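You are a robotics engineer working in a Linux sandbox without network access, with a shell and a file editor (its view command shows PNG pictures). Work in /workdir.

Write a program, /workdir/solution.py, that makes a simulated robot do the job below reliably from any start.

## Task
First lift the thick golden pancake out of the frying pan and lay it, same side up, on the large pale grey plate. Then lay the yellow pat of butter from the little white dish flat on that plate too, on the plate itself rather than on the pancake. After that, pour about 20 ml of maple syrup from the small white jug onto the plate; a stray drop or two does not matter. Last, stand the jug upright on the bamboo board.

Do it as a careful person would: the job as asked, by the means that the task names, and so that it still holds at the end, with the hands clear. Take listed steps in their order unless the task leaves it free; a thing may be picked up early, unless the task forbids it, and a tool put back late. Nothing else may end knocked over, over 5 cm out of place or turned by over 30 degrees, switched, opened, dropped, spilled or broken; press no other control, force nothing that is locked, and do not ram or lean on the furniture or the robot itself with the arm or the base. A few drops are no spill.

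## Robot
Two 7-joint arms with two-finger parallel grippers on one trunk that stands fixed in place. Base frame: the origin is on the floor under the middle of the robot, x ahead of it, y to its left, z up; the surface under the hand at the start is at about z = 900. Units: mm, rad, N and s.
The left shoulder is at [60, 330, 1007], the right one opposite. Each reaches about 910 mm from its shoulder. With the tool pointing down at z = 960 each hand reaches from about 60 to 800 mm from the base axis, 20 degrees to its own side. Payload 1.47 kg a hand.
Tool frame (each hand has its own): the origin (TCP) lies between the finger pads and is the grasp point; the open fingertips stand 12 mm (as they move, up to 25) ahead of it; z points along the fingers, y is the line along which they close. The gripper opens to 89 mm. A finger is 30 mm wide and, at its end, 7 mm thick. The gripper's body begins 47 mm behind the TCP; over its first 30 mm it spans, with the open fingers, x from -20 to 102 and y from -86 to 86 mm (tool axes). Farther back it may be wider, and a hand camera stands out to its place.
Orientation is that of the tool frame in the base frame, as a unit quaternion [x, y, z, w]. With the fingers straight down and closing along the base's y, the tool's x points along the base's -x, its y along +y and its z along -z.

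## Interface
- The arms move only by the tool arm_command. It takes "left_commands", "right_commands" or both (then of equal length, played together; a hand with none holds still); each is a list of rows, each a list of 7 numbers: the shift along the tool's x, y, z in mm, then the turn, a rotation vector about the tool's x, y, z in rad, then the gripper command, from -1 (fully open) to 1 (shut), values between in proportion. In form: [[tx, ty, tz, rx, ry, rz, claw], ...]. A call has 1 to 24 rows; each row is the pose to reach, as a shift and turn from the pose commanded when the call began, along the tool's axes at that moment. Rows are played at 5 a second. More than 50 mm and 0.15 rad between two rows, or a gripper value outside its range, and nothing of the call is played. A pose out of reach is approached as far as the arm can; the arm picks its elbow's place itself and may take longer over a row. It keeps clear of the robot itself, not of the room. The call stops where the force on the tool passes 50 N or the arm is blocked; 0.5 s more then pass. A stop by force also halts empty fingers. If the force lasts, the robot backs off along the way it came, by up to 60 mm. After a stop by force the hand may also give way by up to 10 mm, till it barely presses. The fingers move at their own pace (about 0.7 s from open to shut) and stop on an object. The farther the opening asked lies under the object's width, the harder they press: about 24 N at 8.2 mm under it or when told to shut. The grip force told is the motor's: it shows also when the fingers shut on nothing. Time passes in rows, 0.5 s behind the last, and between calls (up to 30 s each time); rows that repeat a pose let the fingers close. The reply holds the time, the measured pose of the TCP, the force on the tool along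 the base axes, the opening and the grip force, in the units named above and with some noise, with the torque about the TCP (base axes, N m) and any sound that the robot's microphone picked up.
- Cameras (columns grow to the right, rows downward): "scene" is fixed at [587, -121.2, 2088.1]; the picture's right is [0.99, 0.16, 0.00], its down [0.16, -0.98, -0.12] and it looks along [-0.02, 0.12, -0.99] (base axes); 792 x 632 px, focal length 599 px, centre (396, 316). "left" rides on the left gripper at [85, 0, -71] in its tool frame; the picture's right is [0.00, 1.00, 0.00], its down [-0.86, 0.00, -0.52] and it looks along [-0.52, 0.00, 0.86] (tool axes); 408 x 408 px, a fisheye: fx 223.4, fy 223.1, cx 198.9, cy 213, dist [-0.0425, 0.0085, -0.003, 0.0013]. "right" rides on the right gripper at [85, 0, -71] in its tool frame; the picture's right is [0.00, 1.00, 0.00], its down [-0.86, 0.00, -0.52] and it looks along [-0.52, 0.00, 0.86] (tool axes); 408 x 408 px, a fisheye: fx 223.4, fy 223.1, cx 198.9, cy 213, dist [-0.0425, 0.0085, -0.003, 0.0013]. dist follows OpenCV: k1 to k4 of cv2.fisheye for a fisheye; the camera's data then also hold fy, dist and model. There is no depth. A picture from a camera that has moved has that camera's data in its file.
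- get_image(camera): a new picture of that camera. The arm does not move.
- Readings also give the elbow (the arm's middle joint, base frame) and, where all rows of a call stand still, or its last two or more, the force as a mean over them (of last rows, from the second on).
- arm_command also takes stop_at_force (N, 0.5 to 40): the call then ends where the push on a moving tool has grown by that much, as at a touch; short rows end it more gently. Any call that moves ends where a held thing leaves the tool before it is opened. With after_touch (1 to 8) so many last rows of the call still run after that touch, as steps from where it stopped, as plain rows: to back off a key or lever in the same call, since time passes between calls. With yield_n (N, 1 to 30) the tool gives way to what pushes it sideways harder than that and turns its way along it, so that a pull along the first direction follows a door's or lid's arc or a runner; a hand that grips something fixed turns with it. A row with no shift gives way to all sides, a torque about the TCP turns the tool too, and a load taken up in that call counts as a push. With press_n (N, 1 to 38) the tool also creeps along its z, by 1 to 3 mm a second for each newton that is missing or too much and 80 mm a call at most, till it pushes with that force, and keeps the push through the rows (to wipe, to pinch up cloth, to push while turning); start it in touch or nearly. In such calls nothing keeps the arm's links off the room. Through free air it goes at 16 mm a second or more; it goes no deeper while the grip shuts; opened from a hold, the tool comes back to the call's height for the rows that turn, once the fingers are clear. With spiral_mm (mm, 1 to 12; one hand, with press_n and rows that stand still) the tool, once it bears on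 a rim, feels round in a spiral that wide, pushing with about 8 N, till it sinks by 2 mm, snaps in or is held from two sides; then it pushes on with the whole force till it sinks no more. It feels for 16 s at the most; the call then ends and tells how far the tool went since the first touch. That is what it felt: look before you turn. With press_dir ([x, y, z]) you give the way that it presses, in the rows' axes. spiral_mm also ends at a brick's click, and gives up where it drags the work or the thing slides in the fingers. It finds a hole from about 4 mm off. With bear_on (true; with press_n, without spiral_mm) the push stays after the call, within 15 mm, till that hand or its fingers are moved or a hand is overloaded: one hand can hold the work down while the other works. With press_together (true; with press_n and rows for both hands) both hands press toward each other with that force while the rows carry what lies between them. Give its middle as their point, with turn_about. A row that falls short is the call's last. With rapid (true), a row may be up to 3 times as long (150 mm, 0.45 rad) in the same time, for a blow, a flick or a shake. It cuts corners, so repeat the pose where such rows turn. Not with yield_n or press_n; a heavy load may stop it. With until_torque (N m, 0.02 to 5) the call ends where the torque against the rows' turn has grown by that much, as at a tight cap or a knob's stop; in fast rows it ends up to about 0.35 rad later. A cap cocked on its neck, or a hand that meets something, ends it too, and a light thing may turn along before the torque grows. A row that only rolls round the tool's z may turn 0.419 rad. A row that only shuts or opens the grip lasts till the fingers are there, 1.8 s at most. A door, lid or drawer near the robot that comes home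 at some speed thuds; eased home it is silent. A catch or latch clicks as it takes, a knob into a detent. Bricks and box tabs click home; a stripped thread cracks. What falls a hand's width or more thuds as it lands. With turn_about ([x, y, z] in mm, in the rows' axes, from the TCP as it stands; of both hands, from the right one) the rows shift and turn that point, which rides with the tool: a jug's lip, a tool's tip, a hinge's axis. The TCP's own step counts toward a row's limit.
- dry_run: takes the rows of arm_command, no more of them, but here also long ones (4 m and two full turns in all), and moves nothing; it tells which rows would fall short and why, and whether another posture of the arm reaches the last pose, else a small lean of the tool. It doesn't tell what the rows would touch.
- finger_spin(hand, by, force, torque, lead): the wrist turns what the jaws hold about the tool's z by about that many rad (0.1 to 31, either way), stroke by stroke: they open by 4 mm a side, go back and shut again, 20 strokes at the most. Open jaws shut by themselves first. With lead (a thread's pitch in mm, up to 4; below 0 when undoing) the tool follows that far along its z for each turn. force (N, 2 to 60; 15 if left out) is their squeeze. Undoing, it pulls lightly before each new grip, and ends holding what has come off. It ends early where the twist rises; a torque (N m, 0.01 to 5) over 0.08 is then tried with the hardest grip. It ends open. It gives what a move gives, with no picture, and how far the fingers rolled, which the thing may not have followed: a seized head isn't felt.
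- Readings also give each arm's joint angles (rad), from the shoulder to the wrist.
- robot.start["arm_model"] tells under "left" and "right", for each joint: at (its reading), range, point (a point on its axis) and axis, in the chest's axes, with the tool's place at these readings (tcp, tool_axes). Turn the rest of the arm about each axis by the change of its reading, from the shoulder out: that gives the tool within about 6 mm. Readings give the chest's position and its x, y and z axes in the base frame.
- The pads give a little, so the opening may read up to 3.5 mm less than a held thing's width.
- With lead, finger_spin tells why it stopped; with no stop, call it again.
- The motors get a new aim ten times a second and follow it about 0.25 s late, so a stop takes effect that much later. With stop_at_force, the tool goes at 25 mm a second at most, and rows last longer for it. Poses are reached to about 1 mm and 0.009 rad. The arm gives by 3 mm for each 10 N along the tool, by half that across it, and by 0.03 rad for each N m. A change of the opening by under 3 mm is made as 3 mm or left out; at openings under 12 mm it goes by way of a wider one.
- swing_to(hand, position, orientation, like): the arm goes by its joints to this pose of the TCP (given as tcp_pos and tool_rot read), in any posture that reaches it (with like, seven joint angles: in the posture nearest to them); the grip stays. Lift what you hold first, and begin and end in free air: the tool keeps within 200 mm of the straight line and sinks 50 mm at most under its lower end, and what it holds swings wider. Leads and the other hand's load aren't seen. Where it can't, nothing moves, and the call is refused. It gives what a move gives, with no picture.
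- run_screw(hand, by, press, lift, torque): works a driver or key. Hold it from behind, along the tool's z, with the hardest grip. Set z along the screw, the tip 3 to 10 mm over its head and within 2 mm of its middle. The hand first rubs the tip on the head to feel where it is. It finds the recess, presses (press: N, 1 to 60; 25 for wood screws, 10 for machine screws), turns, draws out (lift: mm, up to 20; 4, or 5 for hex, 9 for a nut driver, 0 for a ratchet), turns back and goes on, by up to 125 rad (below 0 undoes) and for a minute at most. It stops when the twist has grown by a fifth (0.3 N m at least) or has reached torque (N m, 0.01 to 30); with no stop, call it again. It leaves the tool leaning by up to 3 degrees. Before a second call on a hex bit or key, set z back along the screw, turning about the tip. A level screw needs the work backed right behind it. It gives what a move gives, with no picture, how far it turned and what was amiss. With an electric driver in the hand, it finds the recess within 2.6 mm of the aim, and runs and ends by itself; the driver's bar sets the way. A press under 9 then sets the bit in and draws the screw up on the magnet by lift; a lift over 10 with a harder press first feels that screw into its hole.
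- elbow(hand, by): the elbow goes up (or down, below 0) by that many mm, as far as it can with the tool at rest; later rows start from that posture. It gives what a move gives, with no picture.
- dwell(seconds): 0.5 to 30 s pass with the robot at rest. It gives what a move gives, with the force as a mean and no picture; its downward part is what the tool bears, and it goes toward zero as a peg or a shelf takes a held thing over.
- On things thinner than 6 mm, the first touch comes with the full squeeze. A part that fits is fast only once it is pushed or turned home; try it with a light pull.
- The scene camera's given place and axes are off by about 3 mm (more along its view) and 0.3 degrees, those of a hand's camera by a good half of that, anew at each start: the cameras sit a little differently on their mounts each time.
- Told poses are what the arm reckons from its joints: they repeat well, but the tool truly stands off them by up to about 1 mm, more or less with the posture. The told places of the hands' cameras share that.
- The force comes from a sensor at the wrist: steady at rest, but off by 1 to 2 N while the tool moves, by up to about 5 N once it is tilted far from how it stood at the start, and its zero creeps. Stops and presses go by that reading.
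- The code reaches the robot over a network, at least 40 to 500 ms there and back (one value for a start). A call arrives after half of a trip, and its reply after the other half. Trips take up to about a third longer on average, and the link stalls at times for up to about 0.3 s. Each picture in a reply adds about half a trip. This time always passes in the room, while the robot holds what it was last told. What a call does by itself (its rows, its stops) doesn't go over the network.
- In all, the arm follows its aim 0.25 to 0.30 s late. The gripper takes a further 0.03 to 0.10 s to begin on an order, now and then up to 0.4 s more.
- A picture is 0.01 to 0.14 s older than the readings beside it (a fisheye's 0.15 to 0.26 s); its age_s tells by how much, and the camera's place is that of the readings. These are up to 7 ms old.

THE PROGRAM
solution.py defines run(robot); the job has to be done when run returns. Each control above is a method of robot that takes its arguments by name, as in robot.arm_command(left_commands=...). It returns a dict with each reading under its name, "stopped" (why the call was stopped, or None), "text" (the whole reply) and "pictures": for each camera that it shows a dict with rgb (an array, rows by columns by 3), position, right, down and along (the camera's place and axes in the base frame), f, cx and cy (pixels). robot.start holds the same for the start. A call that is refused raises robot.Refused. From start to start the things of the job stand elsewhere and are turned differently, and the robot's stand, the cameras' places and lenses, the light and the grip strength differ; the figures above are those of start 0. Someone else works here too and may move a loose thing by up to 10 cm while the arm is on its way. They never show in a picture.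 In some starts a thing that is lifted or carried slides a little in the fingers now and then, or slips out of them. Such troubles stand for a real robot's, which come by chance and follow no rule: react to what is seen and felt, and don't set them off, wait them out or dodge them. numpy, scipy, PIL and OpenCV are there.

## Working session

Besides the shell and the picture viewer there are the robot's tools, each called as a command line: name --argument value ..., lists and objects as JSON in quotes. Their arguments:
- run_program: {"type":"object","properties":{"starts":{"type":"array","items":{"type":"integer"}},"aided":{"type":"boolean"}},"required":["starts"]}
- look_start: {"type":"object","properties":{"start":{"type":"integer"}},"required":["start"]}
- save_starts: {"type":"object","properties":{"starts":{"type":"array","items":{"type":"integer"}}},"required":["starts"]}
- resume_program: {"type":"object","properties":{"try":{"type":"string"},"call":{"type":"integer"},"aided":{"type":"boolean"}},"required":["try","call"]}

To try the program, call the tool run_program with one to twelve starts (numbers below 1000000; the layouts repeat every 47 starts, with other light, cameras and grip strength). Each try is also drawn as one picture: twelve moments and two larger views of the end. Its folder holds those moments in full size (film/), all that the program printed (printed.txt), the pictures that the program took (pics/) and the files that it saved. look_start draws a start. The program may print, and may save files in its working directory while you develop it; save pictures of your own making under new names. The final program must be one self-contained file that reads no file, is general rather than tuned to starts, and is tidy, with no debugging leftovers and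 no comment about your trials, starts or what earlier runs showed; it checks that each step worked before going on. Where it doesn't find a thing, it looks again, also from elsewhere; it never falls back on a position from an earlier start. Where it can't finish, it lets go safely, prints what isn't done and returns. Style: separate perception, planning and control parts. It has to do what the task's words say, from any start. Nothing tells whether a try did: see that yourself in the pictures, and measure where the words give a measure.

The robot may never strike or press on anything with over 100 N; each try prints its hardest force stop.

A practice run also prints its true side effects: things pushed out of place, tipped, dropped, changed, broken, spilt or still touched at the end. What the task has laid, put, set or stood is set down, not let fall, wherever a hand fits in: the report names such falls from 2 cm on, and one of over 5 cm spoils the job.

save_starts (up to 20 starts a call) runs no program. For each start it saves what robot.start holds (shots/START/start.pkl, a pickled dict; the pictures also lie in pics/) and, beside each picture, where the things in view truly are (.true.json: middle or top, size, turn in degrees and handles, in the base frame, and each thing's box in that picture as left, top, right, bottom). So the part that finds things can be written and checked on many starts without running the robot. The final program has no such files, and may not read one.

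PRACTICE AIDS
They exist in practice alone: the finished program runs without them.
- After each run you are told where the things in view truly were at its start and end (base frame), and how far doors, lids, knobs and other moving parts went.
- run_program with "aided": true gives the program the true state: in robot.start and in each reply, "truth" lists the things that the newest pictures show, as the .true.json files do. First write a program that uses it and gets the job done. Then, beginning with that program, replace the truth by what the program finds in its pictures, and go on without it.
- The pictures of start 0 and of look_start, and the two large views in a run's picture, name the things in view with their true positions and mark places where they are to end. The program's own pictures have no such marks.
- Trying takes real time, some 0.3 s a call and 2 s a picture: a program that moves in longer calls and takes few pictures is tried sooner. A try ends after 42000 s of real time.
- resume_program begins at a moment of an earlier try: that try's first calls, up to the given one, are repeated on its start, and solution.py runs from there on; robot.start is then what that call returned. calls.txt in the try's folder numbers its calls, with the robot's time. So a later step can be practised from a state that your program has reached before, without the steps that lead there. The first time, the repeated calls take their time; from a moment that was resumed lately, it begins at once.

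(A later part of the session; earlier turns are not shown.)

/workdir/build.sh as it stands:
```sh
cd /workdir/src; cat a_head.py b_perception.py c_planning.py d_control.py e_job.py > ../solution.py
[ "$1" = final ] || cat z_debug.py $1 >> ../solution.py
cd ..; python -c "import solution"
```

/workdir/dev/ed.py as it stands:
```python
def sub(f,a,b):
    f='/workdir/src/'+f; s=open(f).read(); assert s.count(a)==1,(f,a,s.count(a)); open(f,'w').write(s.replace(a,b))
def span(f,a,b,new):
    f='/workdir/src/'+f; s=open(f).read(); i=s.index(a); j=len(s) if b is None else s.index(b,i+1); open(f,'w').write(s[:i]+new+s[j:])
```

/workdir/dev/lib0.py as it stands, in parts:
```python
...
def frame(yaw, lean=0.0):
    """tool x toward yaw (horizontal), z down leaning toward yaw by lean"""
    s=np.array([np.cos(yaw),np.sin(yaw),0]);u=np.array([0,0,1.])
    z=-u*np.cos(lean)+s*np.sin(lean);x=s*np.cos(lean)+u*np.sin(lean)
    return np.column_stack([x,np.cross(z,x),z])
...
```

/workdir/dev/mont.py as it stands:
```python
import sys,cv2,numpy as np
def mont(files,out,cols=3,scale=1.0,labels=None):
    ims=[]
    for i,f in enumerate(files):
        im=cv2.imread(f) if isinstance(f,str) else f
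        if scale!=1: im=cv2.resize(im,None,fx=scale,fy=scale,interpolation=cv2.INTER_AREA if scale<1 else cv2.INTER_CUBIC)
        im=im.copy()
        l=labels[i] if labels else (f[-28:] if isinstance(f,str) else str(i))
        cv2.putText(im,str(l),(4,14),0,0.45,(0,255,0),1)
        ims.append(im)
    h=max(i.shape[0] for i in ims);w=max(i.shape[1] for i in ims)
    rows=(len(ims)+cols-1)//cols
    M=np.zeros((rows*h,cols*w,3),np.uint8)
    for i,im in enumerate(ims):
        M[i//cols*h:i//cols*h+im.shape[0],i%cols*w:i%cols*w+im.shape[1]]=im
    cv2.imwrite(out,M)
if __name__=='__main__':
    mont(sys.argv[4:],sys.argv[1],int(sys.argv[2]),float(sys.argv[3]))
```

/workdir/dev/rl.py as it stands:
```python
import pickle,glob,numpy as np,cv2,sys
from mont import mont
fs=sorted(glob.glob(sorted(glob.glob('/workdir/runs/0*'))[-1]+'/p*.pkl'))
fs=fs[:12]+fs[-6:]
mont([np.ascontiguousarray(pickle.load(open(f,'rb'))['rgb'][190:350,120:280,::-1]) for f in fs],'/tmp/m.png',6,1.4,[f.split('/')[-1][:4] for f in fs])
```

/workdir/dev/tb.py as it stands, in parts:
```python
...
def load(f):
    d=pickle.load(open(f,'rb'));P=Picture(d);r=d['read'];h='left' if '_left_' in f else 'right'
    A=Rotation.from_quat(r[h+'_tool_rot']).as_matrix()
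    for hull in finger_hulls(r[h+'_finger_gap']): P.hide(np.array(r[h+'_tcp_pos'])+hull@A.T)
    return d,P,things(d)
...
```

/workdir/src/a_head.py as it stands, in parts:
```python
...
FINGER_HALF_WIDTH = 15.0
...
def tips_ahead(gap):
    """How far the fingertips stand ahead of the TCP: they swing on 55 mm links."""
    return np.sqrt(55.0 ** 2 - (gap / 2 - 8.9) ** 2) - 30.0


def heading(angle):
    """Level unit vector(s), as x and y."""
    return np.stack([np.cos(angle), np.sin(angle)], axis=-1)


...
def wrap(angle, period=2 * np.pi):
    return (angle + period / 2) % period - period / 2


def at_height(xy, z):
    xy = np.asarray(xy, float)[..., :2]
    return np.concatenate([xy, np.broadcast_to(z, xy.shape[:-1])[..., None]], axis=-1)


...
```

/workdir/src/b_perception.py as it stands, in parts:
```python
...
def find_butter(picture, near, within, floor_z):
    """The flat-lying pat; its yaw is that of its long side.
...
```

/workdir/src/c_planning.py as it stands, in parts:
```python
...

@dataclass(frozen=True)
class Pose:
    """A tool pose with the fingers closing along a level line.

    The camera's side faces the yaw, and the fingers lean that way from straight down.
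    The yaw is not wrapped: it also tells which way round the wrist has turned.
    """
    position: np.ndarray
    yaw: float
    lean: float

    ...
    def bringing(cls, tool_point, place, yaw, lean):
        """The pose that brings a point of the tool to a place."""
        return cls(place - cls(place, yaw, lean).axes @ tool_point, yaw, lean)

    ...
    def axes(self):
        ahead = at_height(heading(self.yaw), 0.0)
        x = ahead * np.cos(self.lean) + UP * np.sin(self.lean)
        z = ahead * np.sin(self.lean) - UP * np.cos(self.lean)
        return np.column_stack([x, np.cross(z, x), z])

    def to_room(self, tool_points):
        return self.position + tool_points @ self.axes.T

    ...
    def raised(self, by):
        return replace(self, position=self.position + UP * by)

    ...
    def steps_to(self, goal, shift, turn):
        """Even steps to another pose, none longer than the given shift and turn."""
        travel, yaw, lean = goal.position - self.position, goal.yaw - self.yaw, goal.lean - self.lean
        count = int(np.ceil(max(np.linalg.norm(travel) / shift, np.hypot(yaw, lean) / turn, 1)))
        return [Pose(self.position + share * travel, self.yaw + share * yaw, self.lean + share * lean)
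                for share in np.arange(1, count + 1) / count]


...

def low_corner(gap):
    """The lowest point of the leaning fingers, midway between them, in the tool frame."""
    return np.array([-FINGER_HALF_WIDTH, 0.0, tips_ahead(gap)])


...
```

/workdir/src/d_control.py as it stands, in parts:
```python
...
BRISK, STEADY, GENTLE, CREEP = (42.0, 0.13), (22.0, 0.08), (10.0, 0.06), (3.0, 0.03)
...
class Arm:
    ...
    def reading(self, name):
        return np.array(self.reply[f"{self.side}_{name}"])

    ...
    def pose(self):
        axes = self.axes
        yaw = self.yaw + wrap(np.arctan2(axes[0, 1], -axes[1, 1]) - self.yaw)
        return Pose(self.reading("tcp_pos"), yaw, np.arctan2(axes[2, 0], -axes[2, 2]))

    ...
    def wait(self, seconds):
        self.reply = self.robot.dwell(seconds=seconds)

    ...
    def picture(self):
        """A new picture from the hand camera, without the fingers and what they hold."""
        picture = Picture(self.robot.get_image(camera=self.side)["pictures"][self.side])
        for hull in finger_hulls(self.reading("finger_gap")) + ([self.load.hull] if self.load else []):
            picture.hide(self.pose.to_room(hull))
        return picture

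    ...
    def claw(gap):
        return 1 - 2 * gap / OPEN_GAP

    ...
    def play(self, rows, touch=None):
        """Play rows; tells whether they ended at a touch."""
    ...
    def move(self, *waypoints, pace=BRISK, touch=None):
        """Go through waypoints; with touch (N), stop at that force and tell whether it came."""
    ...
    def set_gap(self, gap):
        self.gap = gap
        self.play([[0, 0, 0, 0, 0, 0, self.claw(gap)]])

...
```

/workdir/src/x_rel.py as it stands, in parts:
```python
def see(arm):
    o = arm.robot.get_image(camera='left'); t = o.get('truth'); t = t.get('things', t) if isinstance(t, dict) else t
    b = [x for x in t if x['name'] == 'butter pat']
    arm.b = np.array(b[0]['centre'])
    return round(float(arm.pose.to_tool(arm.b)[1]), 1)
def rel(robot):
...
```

```bash
cd /workdir; grep -n -B3 -A3 'let_go' runs/039_start7/log.txt | cut -c1-150; grep 'let_go' runs/039_start{32,2,27}/log.txt; for s in 0 25 26 28 29 30 31 32 33 34; do echo == $s; grep -A9 'let_go' runs/030_start$s/log.txt | grep -A9 'let_go l.*gap 4' | grep -v find_ | awk '/PIC/{for(i=1;i<=NF;i++) if($i ~ /^pat=/) printf "%s ", $i} /set_gap/{printf "[%s %s %s g%s] ", $5,$6,$7,$11}'; echo; done; for r in 023 024 025 026 027 028 029 031 032 033 034 035 036 037 038; do echo == $r; head -14 runs/${r}_start3/printed.txt | cut -c1-110; done
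```

```text
33-24 PIC 6 left pancake=799,309,960 plate=402,60,912 pat=356,92,954 jug=393,-293,940/0
34-    find_plate 403.8 59.1 906 yaw 0  0.02s
35-25 40.9 lower<lay_butter l 357 94 938 Fz 0.1 gap 25.1 1.2 
36:26 42.2 set_gap<let_go l 357 94 939 Fz 0.3 gap 38.4 0.1 
37-27 PIC 7 left pancake=799,309,960 plate=402,60,912 pat=360,88,913 jug=393,-293,940/0
38-28 44.3 _rel<lay_butter l 357 94 947 Fz 0.0 gap 38.4 0.0 
39-29 PIC 8 left pancake=799,309,960 plate=402,60,912 pat=362,87,917 jug=393,-293,940/0
--
66-51 PIC 14 left pancake=799,309,960 plate=402,60,912 pat=354,87,954 jug=393,-293,940/0
67-    find_plate 404.0 59.0 906 yaw 0  0.02s
68-52 78.5 lower<lay_butter l 358 94 938 Fz 0.7 gap 21.1 1.2 
69:53 79.8 set_gap<let_go l 358 94 938 Fz 0.3 gap 34.4 0.1 
70-54 PIC 15 left pancake=799,309,960 plate=402,60,912 pat=350,90,912 jug=393,-293,940/0
71-55 81.9 _rel<lay_butter l 358 94 946 Fz 0.0 gap 34.4 0.0 
72-56 PIC 16 left pancake=799,309,960 plate=402,60,912 pat=349,90,915 jug=393,-293,940/0
runs/039_start32/log.txt:26 38.4 set_gap<let_go l 392 269 939 Fz 0.0 gap 37.6 0.1 
runs/039_start32/log.txt:55 70.7 set_gap<let_go l 391 271 943 Fz -0.2 gap 34.3 0.1 
runs/039_start32/log.txt:82 100.6 set_gap<let_go l 392 271 938 Fz -0.1 gap 37.6 0.0 
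runs/039_start2/log.txt:26 43.7 set_gap<let_go l 305 143 939 Fz -0.7 gap 38.0 0.1 
runs/039_start2/log.txt:55 83.1 set_gap<let_go l 305 144 937 Fz -0.4 gap 34.6 0.0 
runs/039_start2/log.txt:83 120.6 set_gap<let_go l 305 144 937 Fz -0.5 gap 35.0 0.1 
runs/039_start27/log.txt:26 40.1 set_gap<let_go l 391 134 938 Fz 0.4 gap 38.4 0.1 
runs/039_start27/log.txt:53 71.9 set_gap<let_go l 390 134 937 Fz 0.0 gap 38.1 0.1 
runs/039_start27/log.txt:81 103.7 set_gap<let_go l 391 133 938 Fz 0.2 gap 34.7 0.1 
== 0
[333 206 937 g42.0] pat=339,201,912 [334 206 937 g22.4] [334 206 937 g42.3] pat=335,204,912 [334 205 979 g88.8] 
== 25
[396 194 939 g42.0] pat=397,191,913 [396 194 981 g88.8] pat=397,191,913 pat=397,191,913 
== 26
[336 137 939 g42.4] pat=334,132,912 [336 136 981 g88.8] pat=334,132,912 pat=334,132,912 
== 28
[328 198 938 g41.8] pat=332,193,912 [328 198 938 g22.0] [328 198 938 g42.1] pat=328,197,912 [327 198 980 g88.9] 
== 29
[346 195 939 g42.0] pat=355,191,912 [346 195 939 g22.0] [346 195 939 g42.0] pat=348,191,912 [347 195 980 g88.8] 
== 30
[310 189 939 g42.0] pat=309,183,912 [310 189 980 g88.8] pat=309,183,912 pat=309,183,912 
== 31
[309 175 938 g42.5] pat=308,170,912 [310 176 980 g88.4] pat=308,170,912 pat=308,170,912 
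== 32
[350 245 939 g41.7] pat=360,239,912 [350 245 939 g21.9] [350 245 939 g42.0] pat=360,239,912 [350 246 939 g21.6] [350 245 939 g41.7] pat=360,239,913 
== 33
[326 125 938 g41.5] pat=323,124,912 [326 125 980 g88.8] pat=323,124,912 pat=323,124,912 
== 34
[342 108 938 g42.1] pat=341,105,912 [343 107 980 g88.9] pat=341,105,912 pat=341,105,912 
== 023
Traceback (most recent call last):
  File "solution.py", line 1222, in run
    arm.picture()
    ~~~~~~~~~~~^^
  File "solution.py", line 747, in picture
    picture = Picture(self.robot.get_image(camera=self.side)["pictures"][self.side])
                      ~~~~~~~~~~~~~~~~~~~~^^^^^^^^^^^^^^^^^^
  File "solution.py", line 1191, in call
    _pickle.dump(p, open(f'p{s.n:03d}_{c}_{st[0]}.pkl', 'wb'))
                                           ~~^^^
== 024
== 025
open [348. 195. 938.] ([355.0, 189.0, 912.0], None, None)
2 [349. 196. 940.] ([355.0, 189.0, 913.0], None, None)
4 [348. 195. 941.] ([356.0, 189.0, 913.0], None, None)
6 [348. 195. 944.] ([356.0, 189.0, 915.0], None, None)
9 [348. 195. 946.] ([356.0, 189.0, 916.0], None, None)
12 [348. 195. 950.] ([357.0, 190.0, 917.0], None, None)
15 [348. 195. 954.] ([359.0, 190.0, 919.0], None, None)
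19 [348. 195. 956.] ([360.0, 190.0, 920.0], None, None)
24 [349. 195. 962.] ([366.0, 189.0, 920.0], None, None)
30 [348. 195. 968.] ([366.0, 189.0, 920.0], None, None)
== 026
25 42 [(25.2, 1.4, -7.6), (25.2, 1.0, -8.6), (25.6, 1.0, -7.5), (24.8, 1.1, 7.6), (25.2, 0.9, 0.3), (25.2, 0.9
22 42 [(21.1, 2.4, -1.8), (22.0, 0.3, -0.6), (22.4, 0.1, -0.6), (22.4, 0.3, -0.6), (22.4, 0.4, -0.6), (22.4, 0
22 55 [(22.4, 0.3, -0.6), (22.4, 0.0, -0.6), (22.4, 0.0, -0.6), (22.4, 0.1, -0.6), (22.4, 0.0, -0.6), (22.4, 0
20 42 [(17.6, 1.7, -0.9), (19.6, 0.9, -0.8), (20.0, 0.2, -0.8), (20.0, 0.3, -0.8), (20.0, 0.2, -0.8), (20.0, 0
25 55 [(25.2, 0.1, 0.2), (25.2, 0.1, 0.2), (25.2, 0.1, 0.2), (25.2, 0.0, 0.2), (25.2, 0.1, 0.2), (25.2, 0.1, 0
== 027
3.0 [(25.2, 0.9, 1.8, (7.3, 912.0)), (25.6, 1.2, 2.7, (7.9, 912.0)), (24.8, 1.0, 1.5, (-2.3, 912.0)), (25.2, 0
1.5 [(25.2, 0.1, -0.1, (7.9, 913.0)), (25.2, 0.5, 0.0, (7.8, 912.0)), (25.6, 0.1, 0.1, (8.7, 913.0)), (25.6, 0
0.0 [(24.8, 0.5, 0.2, (-8.1, 913.0)), (25.2, 0.0, -0.1, (-7.9, 913.0)), (25.2, 0.2, 0.0, (-7.7, 913.0)), (25.2
== 028
fast [(25.2, 1.4, None, -16.8), (25.2, 0.9, None, -18.1), (24.8, 1.1, None, -18.1), (24.8, 0.9, None, -17.4), 
slow [(25.2, 1.4, None, -8.1), (25.6, 0.5, None, -8.1), (25.2, 1.1, None, -8.4), (25.6, 0.8, None, 8.1), (25.2
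flick [(25.6, 0.0, 8.0, 7.4), (24.8, 1.3, 7.8, 7.4), (25.2, 0.9, 8.9, -5.4), (25.6, 0.1, -0.7, 8.3), (25.6, 0.
== 029
-7.6
24.3 24.8 1.6 -7.6
24.3 24.8 0.4 -8.7
23.6 24.4 1.2 8.5
23.6 23.9 1.5 8.4
23 23.2 1.6 3.4
23 23.7 1.2 0.7
22.3 21.1 2.2 -0.5
22.3 22.0 0.2 0.3
21.6 22.0 0.4 0.3
21.6 21.6 0.4 0.3
21 21.1 1.7 0.3
21 21.1 0.5 0.3
20 19.2 3.1 0.3
== 031
start -0.1 [370. 350. 914.]
push 10 2.0 [368. 349. 914.]
  back -3.1 [373. 350. 914.]
push -9 -3.1 [373. 350. 914.]
  back -3.1 [373. 350. 914.]
push 11 3.0 [367. 349. 914.]
  back -7.1 [377. 351. 914.]
push -10 -17.3 [387. 353. 914.]
  back -7.9 [378. 349. 914.]
== 032
Traceback (most recent call last):
  File "solution.py", line 1263, in run
    def run(robot): rel(robot)
                    ~~~^^^^^^^
  File "solution.py", line 1251, in rel
    b = find_butter(arm.picture(), arm.b, 20, 906.); yaw = -1.7 + wrap(b.yaw + 1.7, np.pi / 2)
                                                                       ^^^^^
AttributeError: 'NoneType' object has no attribute 'yaw'
== 033
beside -0.0 [373. 181. 912.]
pushed 4.2 [370. 178. 912.]
  back 4.2 [370. 178. 912.]
  up10 4.2 [370. 178. 912.]
  up 4.2 [370. 178. 912.]
beside -0.0 [370. 178. 912.]
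pushed 5.0 [367. 174. 912.]
  back 5.0 [367. 174. 912.]
  up10 5.0 [367. 174. 912.]
  up 5.0 [367. 174. 912.]
beside -0.0 [367. 174. 912.]
pushed 4.9 [363. 171. 912.]
  back 4.9 [363. 171. 912.]
  up10 4.9 [363. 171. 912.]
== 034
pull 5/0>4/0 -0/0>-0/0 -1/0>-1/0 -0/0>-0/0
shake_y -0/0>-0/0 -0/0>-0/0 0/0>1/0 -0/0>-1/0
shake_x -1/0>-0/0 -0/0>-0/0 -2/0>-2/0 -0/0>-1/0
twist 4/0>3/0 -0/0>-0/0 -0/0>-1/0 -0/0>-0/0
== 035
pull -4/0>-4/3>-18/4 -5/0>-5/3>-18/4 -4/0>-4/3>-18/4 -5/0>-5/3>-19/4
shake_y -9/0>-9/4>-9/3 -7/0>-8/3>-9/3 -8/0>-10/3>-9/3 -8/0>-9/4>-9/4
shake_x -8/0>-8/4>-6/0 0/0>0/0>-0/0 -0/0>-0/0>-0/0 -8/1>-7/1>-7/1
twist -1/1>-1/1>-1/1 -0/1>-0/1>0/1 -0/1>-0/1>1/1 -9/1>-10/4>-9/5
== 036
light -9/3 -9/5
shake -9/4 -9/5
shake0 -5/3 -9/0
nostick 2 2 2 3 3 3 4 4 4
== 037
-4/0 -3/0 -3/0 -3/0 F0.7 -7/0
0/0 1/0 0/0 0/0 F0.8 2/0
-0/0 -0/0 -0/0 0/0 F1.6 -0/0
5/0 4/0 4/0 4/0 F1.6 6/0
-1/0 -0/0 -0/0 -1/0 F1.9 -2/0
4/0 4/0 4/0 4/0 F0.9 7/0
4/0 6/0 6/0 6/0 F1.7 7/0
4/0 4/0 5/0 4/0 F1.0 7/0
1/0 1/0 1/0 1/0 F0.5 2/0
2/0 1/0 0/0 1/0 F0.7 2/0
== 038
6/0 7/0 7/0 7/0 F1.4 10/0
5/0 5/0 5/0 6/0 F1.7 9/0
-1/0 -1/0 -2/0 -1/0 F1.2 -1/0
6/0 10/5 -3/4 -5/0 F1.8 -7/0
-1/0 -1/0 -1/0 -1/0 F1.6 -1/0
-1/0 -0/0 -0/0 -1/0 F0.7 -1/0
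6/0 8/0 8/0 7/0 F0.8 10/0
5/0 7/0 7/0 8/0 F1.0 10/0
-7/3 -10/8 2/8 3/5 F1.7 -3/7
-13/7 -11/4 1/3 4/0 F1.9 5/0
```

```bash
cd /workdir; cp src/x_rel0.txt src/x_rel.py; cat >> src/x_rel.py <<'EOF'
    p0 = arm.pose; p = replace(p0, position=p0.position + [-5, -55, 0]); home = p.to_room(low_corner(25))[:2]
    arm.move(p0.raised(5), p.raised(5), p, pace=GENTLE)
    def st(): y = see(arm); return f'{y:.0f}/{arm.b[2] - 912:.0f}'
    arm.set_gap(38); see(arm)
    for h in (2.5, 7.0, 5.0, 1.0, 8.5):
        out = []
        for k in range(7):
            b = find_butter(arm.picture(), arm.b, 20, 906.)
            yaw = p.yaw + (wrap(b.yaw - p.yaw, np.pi / 2) if b else 0)
            q = Pose.bringing(low_corner(25), at_height(arm.b, 906 + h), yaw, p.lean)
            q = replace(q, position=q.position - q.axes[:, 1] * ((q.position - p.position) @ q.axes[:, 1])); p = q
            arm.move(p, pace=CREEP)
            arm.set_gap(25); F = arm.reading('grasp_force')
            arm.move(p.raised(10), p.raised(10), p, pace=GENTLE)
            arm.set_gap(38); a = st()
            arm.move(p.raised(7), pace=CREEP); out.append(f'{F}:{a}>{st()}')
            arm.move(p, pace=CREEP); see(arm)
        print(h, *out)
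def run(robot): rel(robot)
EOF
bash build.sh x_rel.py
```

```text
(no output)
```

resume_program --try "022_start3" --call 46 --aided true

```text
start 3: the program ran to its end; ended at 419 s after 353 calls; force stops 0; side effects: butter is still touched; picture: runs/040_start3/film.png
truly, at the start (base frame, mm): golden pancake middle [749.0, 359.0, 960.0]; serving plate middle [390.0, 150.0, 912.0], turned -90.0 degrees; butter pat middle [370.0, 350.0, 914.0]; syrup jug middle [356.0, -111.0, 940.0], turned -16.0 degrees; bamboo board top [662.0, -160.0, 918.0], turned -90.0 degrees; butter dish middle [370.0, 350.0, 910.0], turned -90.0 degrees; oven temperature dial middle [237.0, 315.0, 806.0], turned to 0.0 degrees (shut 0.0, open 260.0); front right knob middle [577.0, 365.0, 916.0], turned to 0.0 degrees (shut 0.0, open 160.0); back right knob middle [577.0, 445.0, 916.0], turned to 0.0 degrees (shut 0.0, open 160.0)
truly, at the end (base frame, mm): golden pancake middle [433.0, 167.0, 922.0]; serving plate middle [390.0, 150.0, 912.0], turned -90.0 degrees; butter pat middle [351.0, 134.0, 912.0]; syrup jug middle [356.0, -111.0, 940.0], turned -16.0 degrees; bamboo board top [662.0, -160.0, 918.0], turned -90.0 degrees; butter dish middle [370.0, 350.0, 910.0], turned -90.0 degrees; front right knob middle [577.0, 365.0, 916.0], turned to 0.0 degrees (shut 0.0, open 160.0); back right knob middle [577.0, 445.0, 916.0], turned to 0.0 degrees (shut 0.0, open 160.0); small dark pancake middle [592.0, -528.0, 929.0]; bamboo board middle [662.0, -160.0, 909.0], turned -90.0 degrees
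truly, parts that move: oven temperature dial turns from 0 (shut) to 260 (open) degrees: 0 at the start, 0 to 0 on the way, 0 at the end; front right knob turns from 0 (shut) to 160 (open) degrees: 0 at the start, 0 to 0 on the way, 0 at the end; back right knob turns from 0 (shut) to 160 (open) degrees: 0 at the start, 0 to 0 on the way, 0 at the end; back left knob turns from 0 (shut) to 160 (open) degrees: 0 at the start, 0 to 0 on the way, 0 at the end
2.5 1.3:-6/0>-5/0 1.2:6/0>7/2 0.9:-6/0>-7/0 0.6:-7/0>-7/0 0.5:-0/0>-1/0 0.4:-3/0>-3/0 1.7:6/0>6/4
7.0 0.4:6/0>7/0 0.6:3/0>4/0 0.7:0/0>1/0 0.7:6/0>5/0 0.7:-0/0>0/0 0.3:-0/0>1/0 0.5:-0/0>-1/0
5.0 0.5:-6/0>-6/0 0.8:0/0>1/0 0.7:1/0>2/0 0.0:-0/0>-0/0 0.1:0/0>1/0 0.7:6/0>7/0 1.0:-0/0>0/0
1.0 0.8:6/0>6/3 1.0:-6/0>-6/3 0.7:-6/0>-6/3 1.0:1/0>2/0 0.7:6/0>7/0 0.2:0/0>0/0 0.0:-7/0>-7/3
8.5 0.1:6/0>7/3 0.5:6/0>7/3 0.2:5/0>7/3 0.7:6/0>7/3 0.0:5/0>8/3 0.6:-6/0>-8/4 0.2:-6/0>-9/4
```

```bash
cd /workdir; cp src/x_rel0.txt src/x_rel.py; cat >> src/x_rel.py <<'EOF'
    p0 = arm.pose; p = replace(p0, position=p0.position + [-5, -55, 0]); home = p.to_room(low_corner(25))[:2]
    arm.move(p0.raised(5), p.raised(5), p, pace=GENTLE)
    def st(): y = see(arm); return f'{y:.0f}/{arm.b[2] - 912:.0f}'
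    arm.set_gap(38); see(arm); res = {}; yaw0 = p.yaw
    for k in range(6):
        for h, dx in ((4, 0), (5.5, 0), (7, 0), (8.5, 0), (2.5, 0), (5.5, 4), (5.5, -4), (7.7, 0)):
            b = find_butter(arm.picture(), arm.b, 20, 906.)
            yaw = p.yaw + (wrap(b.yaw - p.yaw, np.pi / 2) if b else 0)
            q = Pose.bringing(low_corner(25), at_height(arm.b[:2] + dx * heading(yaw), 906 + h), yaw, p.lean)
            q = replace(q, position=q.position - q.axes[:, 1] * ((q.position - p.position) @ q.axes[:, 1]))
            arm.move(q, pace=CREEP)
            arm.set_gap(25); F = arm.reading('grasp_force')
            p = Pose.bringing(low_corner(25), at_height(home + dx * heading(yaw0), 906 + h), yaw0, p.lean)
            arm.move(q.raised(10), p.raised(10), p, pace=GENTLE)
            arm.set_gap(38)
            arm.move(p.raised(7), pace=CREEP); res.setdefault((h, dx), []).append(f'{F}:{st()}')
            arm.move(p, pace=CREEP); see(arm)
    for k in sorted(res): print(k, *res[k])
def run(robot): rel(robot)
EOF
bash build.sh x_rel.py
```

```text
(no output)
```

resume_program --try "022_start3" --call 46 --aided true

```text
start 3: the program ran to its end; ended at 544 s after 435 calls; force stops 0; side effects: butter is still touched; picture: runs/041_start3/film.png
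truly, at the start (base frame, mm): golden pancake middle [749.0, 359.0, 960.0]; serving plate middle [390.0, 150.0, 912.0], turned -90.0 degrees; butter pat middle [370.0, 350.0, 914.0]; syrup jug middle [356.0, -111.0, 940.0], turned -16.0 degrees; bamboo board top [662.0, -160.0, 918.0], turned -90.0 degrees; butter dish middle [370.0, 350.0, 910.0], turned -90.0 degrees; oven temperature dial middle [237.0, 315.0, 806.0], turned to 0.0 degrees (shut 0.0, open 260.0); front right knob middle [577.0, 365.0, 916.0], turned to 0.0 degrees (shut 0.0, open 160.0); back right knob middle [577.0, 445.0, 916.0], turned to 0.0 degrees (shut 0.0, open 160.0)
truly, at the end (base frame, mm): golden pancake middle [433.0, 166.0, 922.0]; serving plate middle [390.0, 150.0, 912.0], turned -90.0 degrees; butter pat middle [337.0, 136.0, 912.0]; syrup jug middle [356.0, -111.0, 940.0], turned -16.0 degrees; bamboo board top [662.0, -160.0, 918.0], turned -90.0 degrees; butter dish middle [370.0, 350.0, 910.0], turned -90.0 degrees; front right knob middle [577.0, 365.0, 916.0], turned to 0.0 degrees (shut 0.0, open 160.0); back right knob middle [577.0, 445.0, 916.0], turned to 0.0 degrees (shut 0.0, open 160.0); small dark pancake middle [592.0, -528.0, 929.0]; bamboo board middle [662.0, -160.0, 909.0], turned -90.0 degrees
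truly, parts that move: oven temperature dial turns from 0 (shut) to 260 (open) degrees: 0 at the start, 0 to 0 on the way, 0 at the end; front right knob turns from 0 (shut) to 160 (open) degrees: 0 at the start, 0 to 0 on the way, 0 at the end; back right knob turns from 0 (shut) to 160 (open) degrees: 0 at the start, 0 to 0 on the way, 0 at the end; back left knob turns from 0 (shut) to 160 (open) degrees: 0 at the start, 0 to 0 on the way, 0 at the end
(2.5, 0) 1.1:0/0 1.2:-1/0 0.7:-4/0 0.4:-1/0 0.8:-2/0 0.9:6/3
(4, 0) 1.1:-7/3 0.9:-5/0 0.1:1/0 0.3:-1/0 0.1:-7/3 0.3:-4/0
(5.5, -4) 0.1:0/0 0.4:-1/0 0.3:-1/0 0.0:1/0 0.3:0/0 0.1:5/0
(5.5, 0) 0.5:-7/4 0.5:-2/0 1.4:-1/0 0.3:1/0 0.4:-7/3 0.7:1/0
(5.5, 4) 0.6:-4/0 0.3:4/0 1.2:-1/0 0.4:-0/0 0.2:-2/0 0.6:-3/0
(7, 0) 1.0:-7/5 0.1:-1/0 0.0:1/0 0.6:1/0 1.1:-8/4 0.2:-0/0
(7.7, 0) 0.2:-0/0 0.0:-7/3 0.0:1/0 0.0:0/0 0.1:-0/0 0.1:7/3
(8.5, 0) 0.4:-8/5 0.0:6/4 0.0:1/0 0.1:-1/0 0.0:-8/4 0.1:-0/0
```

```bash
cd /workdir; cp src/x_rel0.txt src/x_rel.py; cat >> src/x_rel.py <<'EOF'
    p0 = arm.pose; p = replace(p0, position=p0.position + [-5, -55, 0]); home = p.to_room(low_corner(25))[:2]
    arm.move(p0.raised(5), p.raised(5), p, pace=GENTLE)
    def st(): y = see(arm); return f'{y:.0f}/{arm.b[2] - 912:.0f}'
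    arm.set_gap(38); see(arm); res = {}; yaw0 = p.yaw; lc = low_corner(38); c = arm.claw(38)
    def down(): arm.move(p.raised(-6), p.raised(-6), pace=CREEP)
    def lean(): arm.move(*[Pose.bringing(lc, p.to_room(lc), p.yaw, l) for l in (0.3, 0.7)], pace=GENTLE)
    def repinch(): arm.set_gap(25); arm.set_gap(38)
    def relay(): arm.set_gap(25); arm.move(p.raised(10), p.raised(10), p, pace=GENTLE); arm.set_gap(38)
    def roll():
        a = p.axes.T @ at_height(heading(p.yaw), 0.)
        arm.reply = spy.arm_command(left_commands=[[0, 0, 0, *(a * t).tolist(), c] for t in (.06, .12, .18, .12, .06, 0, -.06, -.12, -.18, -.12, -.06, 0)], turn_about=lc.tolist())
    def tipwait(): arm.move(p.raised(7), pace=CREEP); arm.wait(15); arm.move(p, pace=CREEP)
    T = [down, lean, repinch, relay, roll, tipwait]; n = 0; first = []
    def test():
        arm.move(p.raised(7), pace=CREEP); s = st(); strong = arm.b[2] > 913.5
        arm.move(p, pace=CREEP); return s, strong
    for k in range(45):
        h = 5.5
        pic = arm.robot.get_image(camera='left'); t = pic['truth']; t = t.get('things', t) if isinstance(t, dict) else t
        arm.b = np.array([x for x in t if x['name'] == 'butter pat'][0]['centre'])
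        q = Pose.bringing(low_corner(25), at_height(arm.b[:2], 906 + h), p.yaw, p.lean)
        q = replace(q, position=q.position - q.axes[:, 1] * ((q.position - p.position) @ q.axes[:, 1]))
        arm.move(q, pace=CREEP); arm.set_gap(25 if k < 20 else 24.5)
        p = Pose.bringing(low_corner(25), at_height(home, 906 + h), yaw0, p.lean)
        arm.move(q.raised(10), p.raised(10), p, pace=GENTLE)
        arm.set_gap(38); s, strong = test(); first.append(s)
        while strong and n < 42:
            f = T[n % len(T)]; n += 1; f(); s, strong = test(); res.setdefault(f.__name__, []).append(s); first.append('.')
        if n >= 42: break
    print(*first)
    for k in res: print(k, *res[k])
def run(robot): rel(robot)
EOF
bash build.sh x_rel.py
```

```text
(no output)
```

resume_program --try "022_start3" --call 46 --aided true

```text
start 3: the program ran to its end; ended at 521 s after 270 calls; force stops 0; side effects: butter is still touched; picture: runs/042_start3/film.png
truly, at the start (base frame, mm): golden pancake middle [749.0, 359.0, 960.0]; serving plate middle [390.0, 150.0, 912.0], turned -90.0 degrees; butter pat middle [370.0, 350.0, 914.0]; syrup jug middle [356.0, -111.0, 940.0], turned -16.0 degrees; bamboo board top [662.0, -160.0, 918.0], turned -90.0 degrees; butter dish middle [370.0, 350.0, 910.0], turned -90.0 degrees; oven temperature dial middle [237.0, 315.0, 806.0], turned to 0.0 degrees (shut 0.0, open 260.0); front right knob middle [577.0, 365.0, 916.0], turned to 0.0 degrees (shut 0.0, open 160.0); back right knob middle [577.0, 445.0, 916.0], turned to 0.0 degrees (shut 0.0, open 160.0)
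truly, at the end (base frame, mm): golden pancake middle [433.0, 166.0, 922.0]; serving plate middle [390.0, 150.0, 912.0], turned -90.0 degrees; butter pat middle [336.0, 136.0, 915.0]; syrup jug middle [356.0, -111.0, 940.0], turned -16.0 degrees; bamboo board top [662.0, -160.0, 918.0], turned -90.0 degrees; butter dish middle [370.0, 350.0, 910.0], turned -90.0 degrees; front right knob middle [577.0, 365.0, 916.0], turned to 0.0 degrees (shut 0.0, open 160.0); back right knob middle [577.0, 445.0, 916.0], turned to 0.0 degrees (shut 0.0, open 160.0); small dark pancake middle [592.0, -528.0, 929.0]; bamboo board middle [662.0, -160.0, 909.0], turned -90.0 degrees
truly, parts that move: oven temperature dial turns from 0 (shut) to 260 (open) degrees: 0 at the start, 0 to 0 on the way, 0 at the end; front right knob turns from 0 (shut) to 160 (open) degrees: 0 at the start, 0 to 0 on the way, 0 at the end; back right knob turns from 0 (shut) to 160 (open) degrees: 0 at the start, 0 to 0 on the way, 0 at the end; back left knob turns from 0 (shut) to 160 (open) degrees: 0 at the start, 0 to 0 on the way, 0 at the end
-7/4 . . . . . . . . . -0/0 -0/0 -7/3 . 1/0 -1/0 1/0 8/3 . . . . . . . . . . . . . . . . . . . . . . . . . . . . . . . .
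down -7/4 -7/4 5/5 6/6 6/6 6/6 5/6
lean -8/4 -7/2 5/6 6/6 6/6 6/6 7/6
repinch -7/4 -1/0 6/6 7/6 6/6 6/6 6/6
relay -7/4 1/0 7/6 6/6 6/6 7/6 6/6
roll -8/4 7/4 6/6 5/6 6/6 6/6 6/6
tipwait -7/4 6/4 6/6 7/6 6/6 6/6 6/6
```

```bash
cd /workdir/dev; python rl.py; ls ../runs/042_start3/film; grep -n 'down' ../runs/042_start3/log.txt | head; cat ../start0/pics/000_left.json | head -30; python - <<'EOF'
import pickle,glob
f=sorted(glob.glob('/workdir/runs/042_start3/p*.pkl'))[-1]
t=pickle.load(open(f,'rb'))['truth']; t=t.get('things',t) if isinstance(t,dict) else t
print([x for x in t if 'pat' in x['name']])
EOF
```

```text
00_67s.png
01_87s.png
02_103s.png
03_136s.png
04_161s.png
05_190s.png
06_211s.png
07_263s.png
08_320s.png
09_376s.png
10_463s.png
11_521s.png
12:12 88.3 down<rel l 343 140 935 Fz 0.6 gap 38.4 0.1 
41:41 141.6 down<rel l 343 141 935 Fz 0.1 gap 37.9 0.1 
126:126 255.9 down<rel l 343 141 935 Fz -0.4 gap 37.9 0.1 
155:155 309.2 down<rel l 343 140 935 Fz 1.1 gap 38.4 0.0 
184:184 362.6 down<rel l 344 140 935 Fz 2.4 gap 38.4 0.0 
213:213 416.1 down<rel l 343 140 935 Fz 0.1 gap 37.7 0.2 
242:242 469.1 down<rel l 344 140 934 Fz 0.1 gap 37.9 0.1 
{"position": [174.3, 187.2, 1367.9], "right": [-0.0021, 1.0, -0.0002], "down": [0.8551, 0.0019, 0.5185], "along": [0.5185, 0.0009, -0.8551], "f": 223.4, "cx": 198.9, "cy": 213.0, "fy": 223.1, "dist": [-0.0425, 0.0085, -0.003, 0.0013], "model": "fisheye", "age_s": 0.186}[{'name': 'butter pat', 'centre': [337.0, 136.0, 918.0], 'corners': [[351.0, 146.0, 915.0], [326.0, 149.0, 922.0], [322.0, 127.0, 922.0], [345.0, 124.0, 911.0]], 'top_z': 929.0}]
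```

View /tmp/m.png

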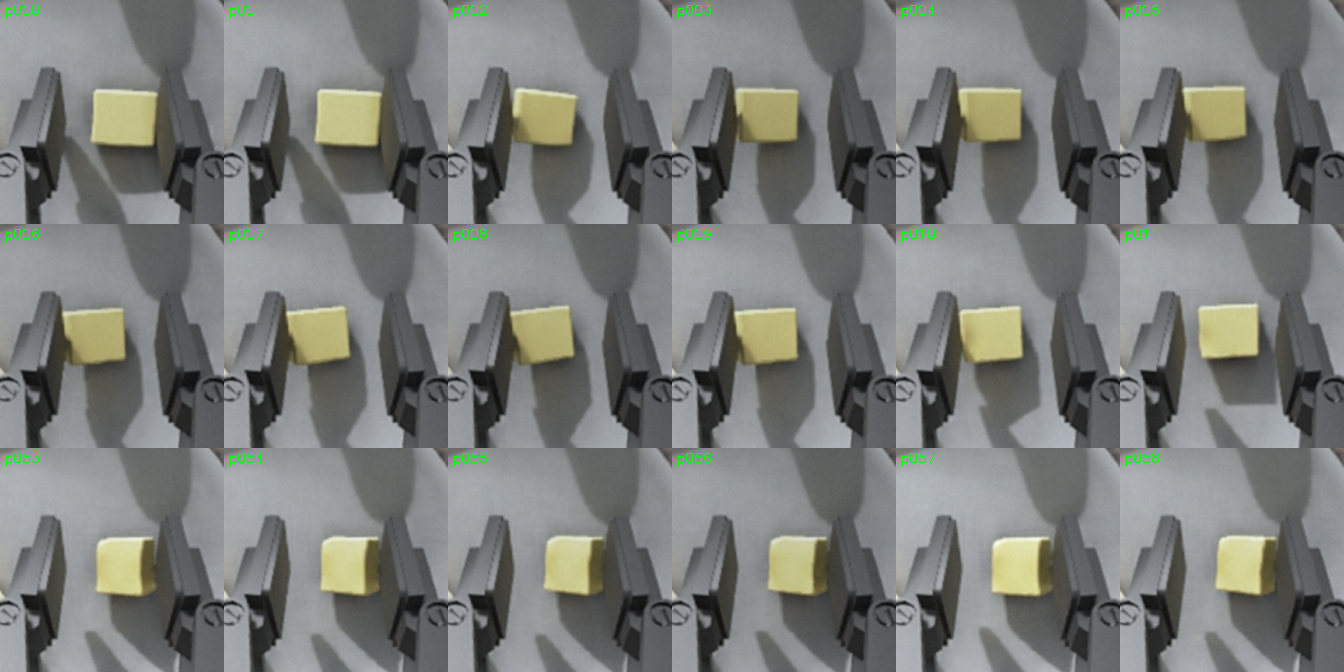

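```bash
cd /workdir; cat > /tmp/e2.py <<'EOF'
import sys; sys.path.insert(0,'/workdir/dev')
from ed import *
span('c_planning.py','''    """A tool pose with the fingers closing along a level line.''','''    def to_room''','''    """A tool pose.

    The camera's side faces the yaw, and the fingers lean that way from straight down.
    The yaw is not wrapped: it also tells which way round the wrist has turned.
    The fingers close along a line that rises by the bank towards the tool's y.
    """
    position: np.ndarray
    yaw: float
    lean: float
    bank: float = 0.0

    @classmethod
    def bringing(cls, tool_point, place, *angles):
        """The pose that brings a point of the tool to a place."""
        return cls(place - cls(place, *angles).axes @ tool_point, *angles)

    @property
    def angles(self):
        return np.array([self.yaw, self.lean, self.bank])

    @property
    def axes(self):
        return Rotation.from_euler("ZXY", [self.yaw, np.pi - self.bank, self.lean]).as_matrix()

''')
span('c_planning.py','''        travel, yaw, lean = goal.position''','''

@dataclass(frozen=True)
class Load''','''        travel, turning = goal.position - self.position, goal.angles - self.angles
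        count = int(np.ceil(max(np.linalg.norm(travel) / shift, np.linalg.norm(turning) / turn, 1)))
        return [Pose(self.position + share * travel, *(self.angles + share * turning))
                for share in np.arange(1, count + 1) / count]
''')
sub('d_control.py','''        return Pose(self.reading("tcp_pos"), yaw, np.arctan2(axes[2, 0], -axes[2, 2]))''','''        lean, bank = np.arctan2(axes[2, 0], -axes[2, 2]), np.arcsin(axes[2, 1])
        return Pose(self.reading("tcp_pos"), yaw, lean, bank)''')
sub('c_planning.py','''def low_corner(gap):
    """The lowest point of the leaning fingers, midway between them, in the tool frame."""
    return np.array([-FINGER_HALF_WIDTH, 0.0, tips_ahead(gap)])''','''def low_corner(gap, side=0):
    """The lowest point of a leaning pad (side -1 or 1) or between both, in the tool frame."""
    return np.array([-FINGER_HALF_WIDTH, side * gap / 2, tips_ahead(gap)])''')
EOF
python /tmp/e2.py
cp src/x_rel0.txt src/x_rel.py; cat >> src/x_rel.py <<'EOF'
    p0 = arm.pose; p = replace(p0, position=p0.position + [-5, -35, 0], bank=0.); home = p.to_room(low_corner(25))[:2]
    arm.move(p0.raised(5), p.raised(5), p, pace=GENTLE)
    def st(): y = see(arm); return f'{y:.0f}/{arm.b[2] - 912:.0f}'
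    arm.set_gap(38); see(arm); yaw0 = p.yaw; h = 5.0
    def glide(poses, gaps):
        rows = np.array(arm.rows(poses)); rows[:, 6] = arm.claw(np.array(gaps)); arm.gap = gaps[-1]; arm.play(rows)
    def strip(side):
        P = arm.pose; corner = P.to_room(low_corner(38, side)); g = 14.
        a = np.arcsin((917.5 - corner[2]) / g); bank = -side * a
        arm.move(*[Pose.bringing(low_corner(38, side), corner, P.yaw, P.lean, b) for b in np.linspace(0, bank, 9)[1:]], pace=GENTLE)
        out = [f'a{np.degrees(a):.0f}', st(), arm.reading('force')[2]]
        gaps = np.linspace(38, g, 10)[1:]
        glide([Pose.bringing(low_corner(x, side), corner, P.yaw, P.lean, bank) for x in gaps], gaps)
        out += [st(), arm.reading('force')[2]]
        tip = at_height(arm.pose.to_room(low_corner(g, -side)), 916.5)
        arm.move(*[Pose.bringing(low_corner(g, -side), tip, P.yaw, P.lean, b) for b in np.linspace(bank, side * 0.15, 12)], pace=GENTLE)
        out += [st(), arm.reading('force')[2]]
        arm.move(replace(arm.pose.raised(12), bank=0.), pace=CREEP); out += ['=>', st()]
        arm.set_gap(38); return out
    for k in range(24):
        b = find_butter(arm.picture(), arm.b, 20, 906.)
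        yaw = p.yaw + (wrap(b.yaw - p.yaw, np.pi / 2) if b else 0)
        q = Pose.bringing(low_corner(25), at_height(arm.b[:2], 906 + h), yaw, p.lean)
        if k: arm.move(q.raised(12), pace=GENTLE)
        else: q = p.raised(2.5)
        arm.move(q, pace=CREEP); arm.set_gap(25 if k < 12 else 24.5)
        p = Pose.bringing(low_corner(25), at_height(home, 906 + h), yaw0, p.lean)
        arm.move(q.raised(10), p.raised(10), p, pace=GENTLE)
        arm.set_gap(38); y = see(arm); out = [y]
        if abs(y) > 3.5:
            arm.move(p.raised(6), pace=CREEP); out.append(st()); arm.move(p, pace=CREEP)
            out += strip(np.sign(y))
        else:
            arm.move(p.raised(15), pace=CREEP); out.append(st())
        print(*out)
        if arm.b[2] > 914: break
def run(robot): rel(robot)
EOF
bash build.sh x_rel.py; python - <<'EOF'
import numpy as np, solution as S
for y,l in ((0.3,0.5),(-2,-0.7)):
    ahead=S.at_height(S.heading(y),0.); x=ahead*np.cos(l)+S.UP*np.sin(l); z=ahead*np.sin(l)-S.UP*np.cos(l)
    print(np.abs(np.column_stack([x,np.cross(z,x),z])-S.Pose(np.zeros(3),y,l).axes).max())
a=S.Pose(np.zeros(3),-2,0.7,0.3).axes
print(np.arctan2(a[0,1],-a[1,1]),np.arctan2(a[2,0],-a[2,2]),np.arcsin(a[2,1]))
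EOF
```

```text
3.3306690738754696e-16
2.220446049250313e-16
-2.0 0.7 0.2999999999999998
```

resume_program --try "022_start3" --call 46 --aided true

```text
start 3: the program ran to its end; ended at 485 s after 322 calls; force stops 0; side effects: butter is still touched; picture: runs/043_start3/film.png
truly, at the start (base frame, mm): golden pancake middle [749.0, 359.0, 960.0]; serving plate middle [390.0, 150.0, 912.0], turned -90.0 degrees; butter pat middle [370.0, 350.0, 914.0]; syrup jug middle [356.0, -111.0, 940.0], turned -16.0 degrees; bamboo board top [662.0, -160.0, 918.0], turned -90.0 degrees; butter dish middle [370.0, 350.0, 910.0], turned -90.0 degrees; oven temperature dial middle [237.0, 315.0, 806.0], turned to 0.0 degrees (shut 0.0, open 260.0); front right knob middle [577.0, 365.0, 916.0], turned to 0.0 degrees (shut 0.0, open 160.0); back right knob middle [577.0, 445.0, 916.0], turned to 0.0 degrees (shut 0.0, open 160.0)
truly, at the end (base frame, mm): golden pancake middle [433.0, 166.0, 922.0]; serving plate middle [390.0, 150.0, 912.0], turned -90.0 degrees; butter pat middle [350.0, 149.0, 918.0]; syrup jug middle [356.0, -111.0, 940.0], turned -16.0 degrees; bamboo board top [662.0, -160.0, 918.0], turned -90.0 degrees; butter dish middle [370.0, 350.0, 910.0], turned -90.0 degrees; front right knob middle [577.0, 365.0, 916.0], turned to 0.0 degrees (shut 0.0, open 160.0); back right knob middle [577.0, 445.0, 916.0], turned to 0.0 degrees (shut 0.0, open 160.0); small dark pancake middle [592.0, -528.0, 929.0]; back left knob middle [577.0, 525.0, 916.0], turned to 0.0 degrees (shut 0.0, open 160.0)
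truly, parts that move: oven temperature dial turns from 0 (shut) to 260 (open) degrees: 0 at the start, 0 to 0 on the way, 0 at the end; front right knob turns from 0 (shut) to 160 (open) degrees: 0 at the start, 0 to 0 on the way, 0 at the end; back right knob turns from 0 (shut) to 160 (open) degrees: 0 at the start, 0 to 0 on the way, 0 at the end; back left knob turns from 0 (shut) to 160 (open) degrees: 0 at the start, 0 to 0 on the way, 0 at the end
-6.1 -6/0 a24 -7/0 0.0 6/0 -0.3 9/0 2.1 => 5/0
-0.3 0/0
5.8 7/3 a25 7/0 -0.3 -6/0 -0.1 -8/0 1.4 => -6/0
5.8 6/0 a28 6/0 0.2 -6/0 0.1 -10/0 0.5 => -6/0
-6.2 -6/0 a25 -6/0 0.3 7/0 0.3 10/0 0.5 => 4/0
-6.0 -7/2 a23 -6/0 0.2 6/0 0.2 10/0 1.3 => 4/0
-0.6 1/0
-0.0 -0/0
5.6 5/0 a27 8/0 -0.4 -6/0 0.0 -9/0 0.8 => -3/0
-6.0 -6/0 a26 -6/0 -0.1 6/0 0.1 11/0 1.3 => 7/0
0.1 0/0
4.2 4/0 a22 4/0 -0.2 -7/0 -0.2 -9/0 1.6 => -4/0
2.9 3/0
4.5 5/0 a24 6/0 0.1 -6/0 0.1 -8/0 1.0 => -4/0
5.7 6/0 a25 7/0 0.3 -6/0 0.1 -8/0 0.9 => -4/0
5.6 6/0 a26 8/0 -0.1 -6/0 0.0 -8/0 1.6 => -2/0
0.0 -0/0
4.3 5/0 a23 7/0 0.2 -6/0 0.3 -9/0 -0.2 => -5/0
4.9 5/0 a23 7/0 0.1 -6/0 0.2 -7/0 1.1 => -3/0
12.3 12/0 a19 -5/3 -0.1 -7/0 0.0 -10/0 0.7 => -9/6
```

```bash
cd /workdir/dev; sed -i 's/fs=fs\[:12\]+fs\[-6:\]/fs=fs[-18:]/' rl.py; python rl.py; tail -42 ../runs/043_start3/log.txt | cut -c1-120
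```

```text
281 PIC 101 left pancake=433,166,922 plate=390,150,912 pat=339,156,912 jug=356,-111,940/0
282 432.9 strip<rel l 336 163 958 Fz 0.1 gap 13.2 0.1 
283 PIC 102 left pancake=433,166,922 plate=390,150,912 pat=339,156,912 jug=356,-111,940/0
284 434.8 set_gap<strip l 336 163 959 Fz 0.0 gap 38.4 0.0 
285 PIC 103 left pancake=433,166,922 plate=390,150,912 pat=339,156,912 jug=356,-111,940/0
286 437.0 rel l 342 160 951 Fz 0.2 gap 38.4 0.1 
287 438.7 rel l 340 160 940 Fz 0.1 gap 38.4 0.0 
288 439.9 set_gap<rel l 340 160 940 Fz 0.2 gap 24.4 0.8 
289 442.3 rel l 344 160 940 Fz 0.3 gap 24.4 0.5 
290 443.4 set_gap<rel l 344 160 940 Fz 0.1 gap 37.7 0.1 
291 PIC 104 left pancake=433,166,922 plate=390,150,912 pat=338,156,912 jug=356,-111,940/0
292 445.1 rel l 344 160 946 Fz 0.0 gap 37.7 0.0 
293 PIC 105 left pancake=433,166,922 plate=390,150,912 pat=338,156,912 jug=356,-111,940/0
294 446.8 rel l 344 160 940 Fz -0.1 gap 37.7 0.1 
295 449.2 strip<rel l 331 162 945 Fz 0.1 gap 37.7 0.0 
296 PIC 106 left pancake=433,166,922 plate=390,150,912 pat=337,156,912 jug=356,-111,940/0
297 452.3 glide<strip l 321 166 941 Fz 0.2 gap 14.0 0.0 
298 PIC 107 left pancake=433,166,922 plate=390,150,912 pat=338,156,912 jug=356,-111,940/0
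299 455.9 strip<rel l 336 162 946 Fz 1.1 gap 14.0 0.1 
300 PIC 108 left pancake=433,166,922 plate=390,150,912 pat=337,156,912 jug=356,-111,940/0
301 458.3 strip<rel l 335 163 958 Fz -0.1 gap 14.0 0.1 
302 PIC 109 left pancake=433,166,922 plate=390,150,912 pat=337,156,912 jug=356,-111,940/0
303 460.0 set_gap<strip l 335 163 958 Fz -0.2 gap 37.9 0.0 
304 PIC 110 left pancake=433,166,922 plate=390,150,912 pat=337,156,912 jug=356,-111,940/0
305 462.0 rel l 339 160 951 Fz -0.1 gap 37.9 0.0 
306 463.6 rel l 338 160 940 Fz -0.1 gap 37.9 0.0 
307 464.8 set_gap<rel l 338 160 940 Fz 0.0 gap 24.8 0.0 
308 466.9 rel l 344 161 942 Fz 4.9 gap 25.2 0.8 
309 468.5 set_gap<rel l 344 161 942 Fz 0.5 gap 37.9 0.0 
310 PIC 111 left pancake=433,166,922 plate=390,150,912 pat=331,155,912 jug=356,-111,940/0
311 470.1 rel l 343 160 943 Fz 0.1 gap 37.9 0.0 
312 PIC 112 left pancake=433,166,922 plate=390,150,912 pat=330,155,912 jug=356,-111,940/0
313 471.8 rel l 344 160 941 Fz 3.0 gap 37.9 0.4 
314 474.1 strip<rel l 334 162 945 Fz -0.1 gap 37.9 0.0 
315 PIC 113 left pancake=433,166,922 plate=390,150,912 pat=347,148,915 jug=356,-111,940/0
316 477.1 glide<strip l 322 164 943 Fz 0.0 gap 14.0 0.0 
317 PIC 114 left pancake=433,166,922 plate=390,150,912 pat=337,146,912 jug=356,-111,940/0
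318 480.8 strip<rel l 336 162 945 Fz 0.7 gap 14.0 0.3 
319 PIC 115 left pancake=433,166,922 plate=390,150,912 pat=338,145,912 jug=356,-111,940/0
320 483.3 strip<rel l 336 162 958 Fz -0.1 gap 14.0 0.0 
321 PIC 116 left pancake=433,166,922 plate=390,150,912 pat=342,149,918 jug=356,-111,940/0
322 484.9 set_gap<strip l 336 162 958 Fz -0.1 gap 37.9 0.1 
```

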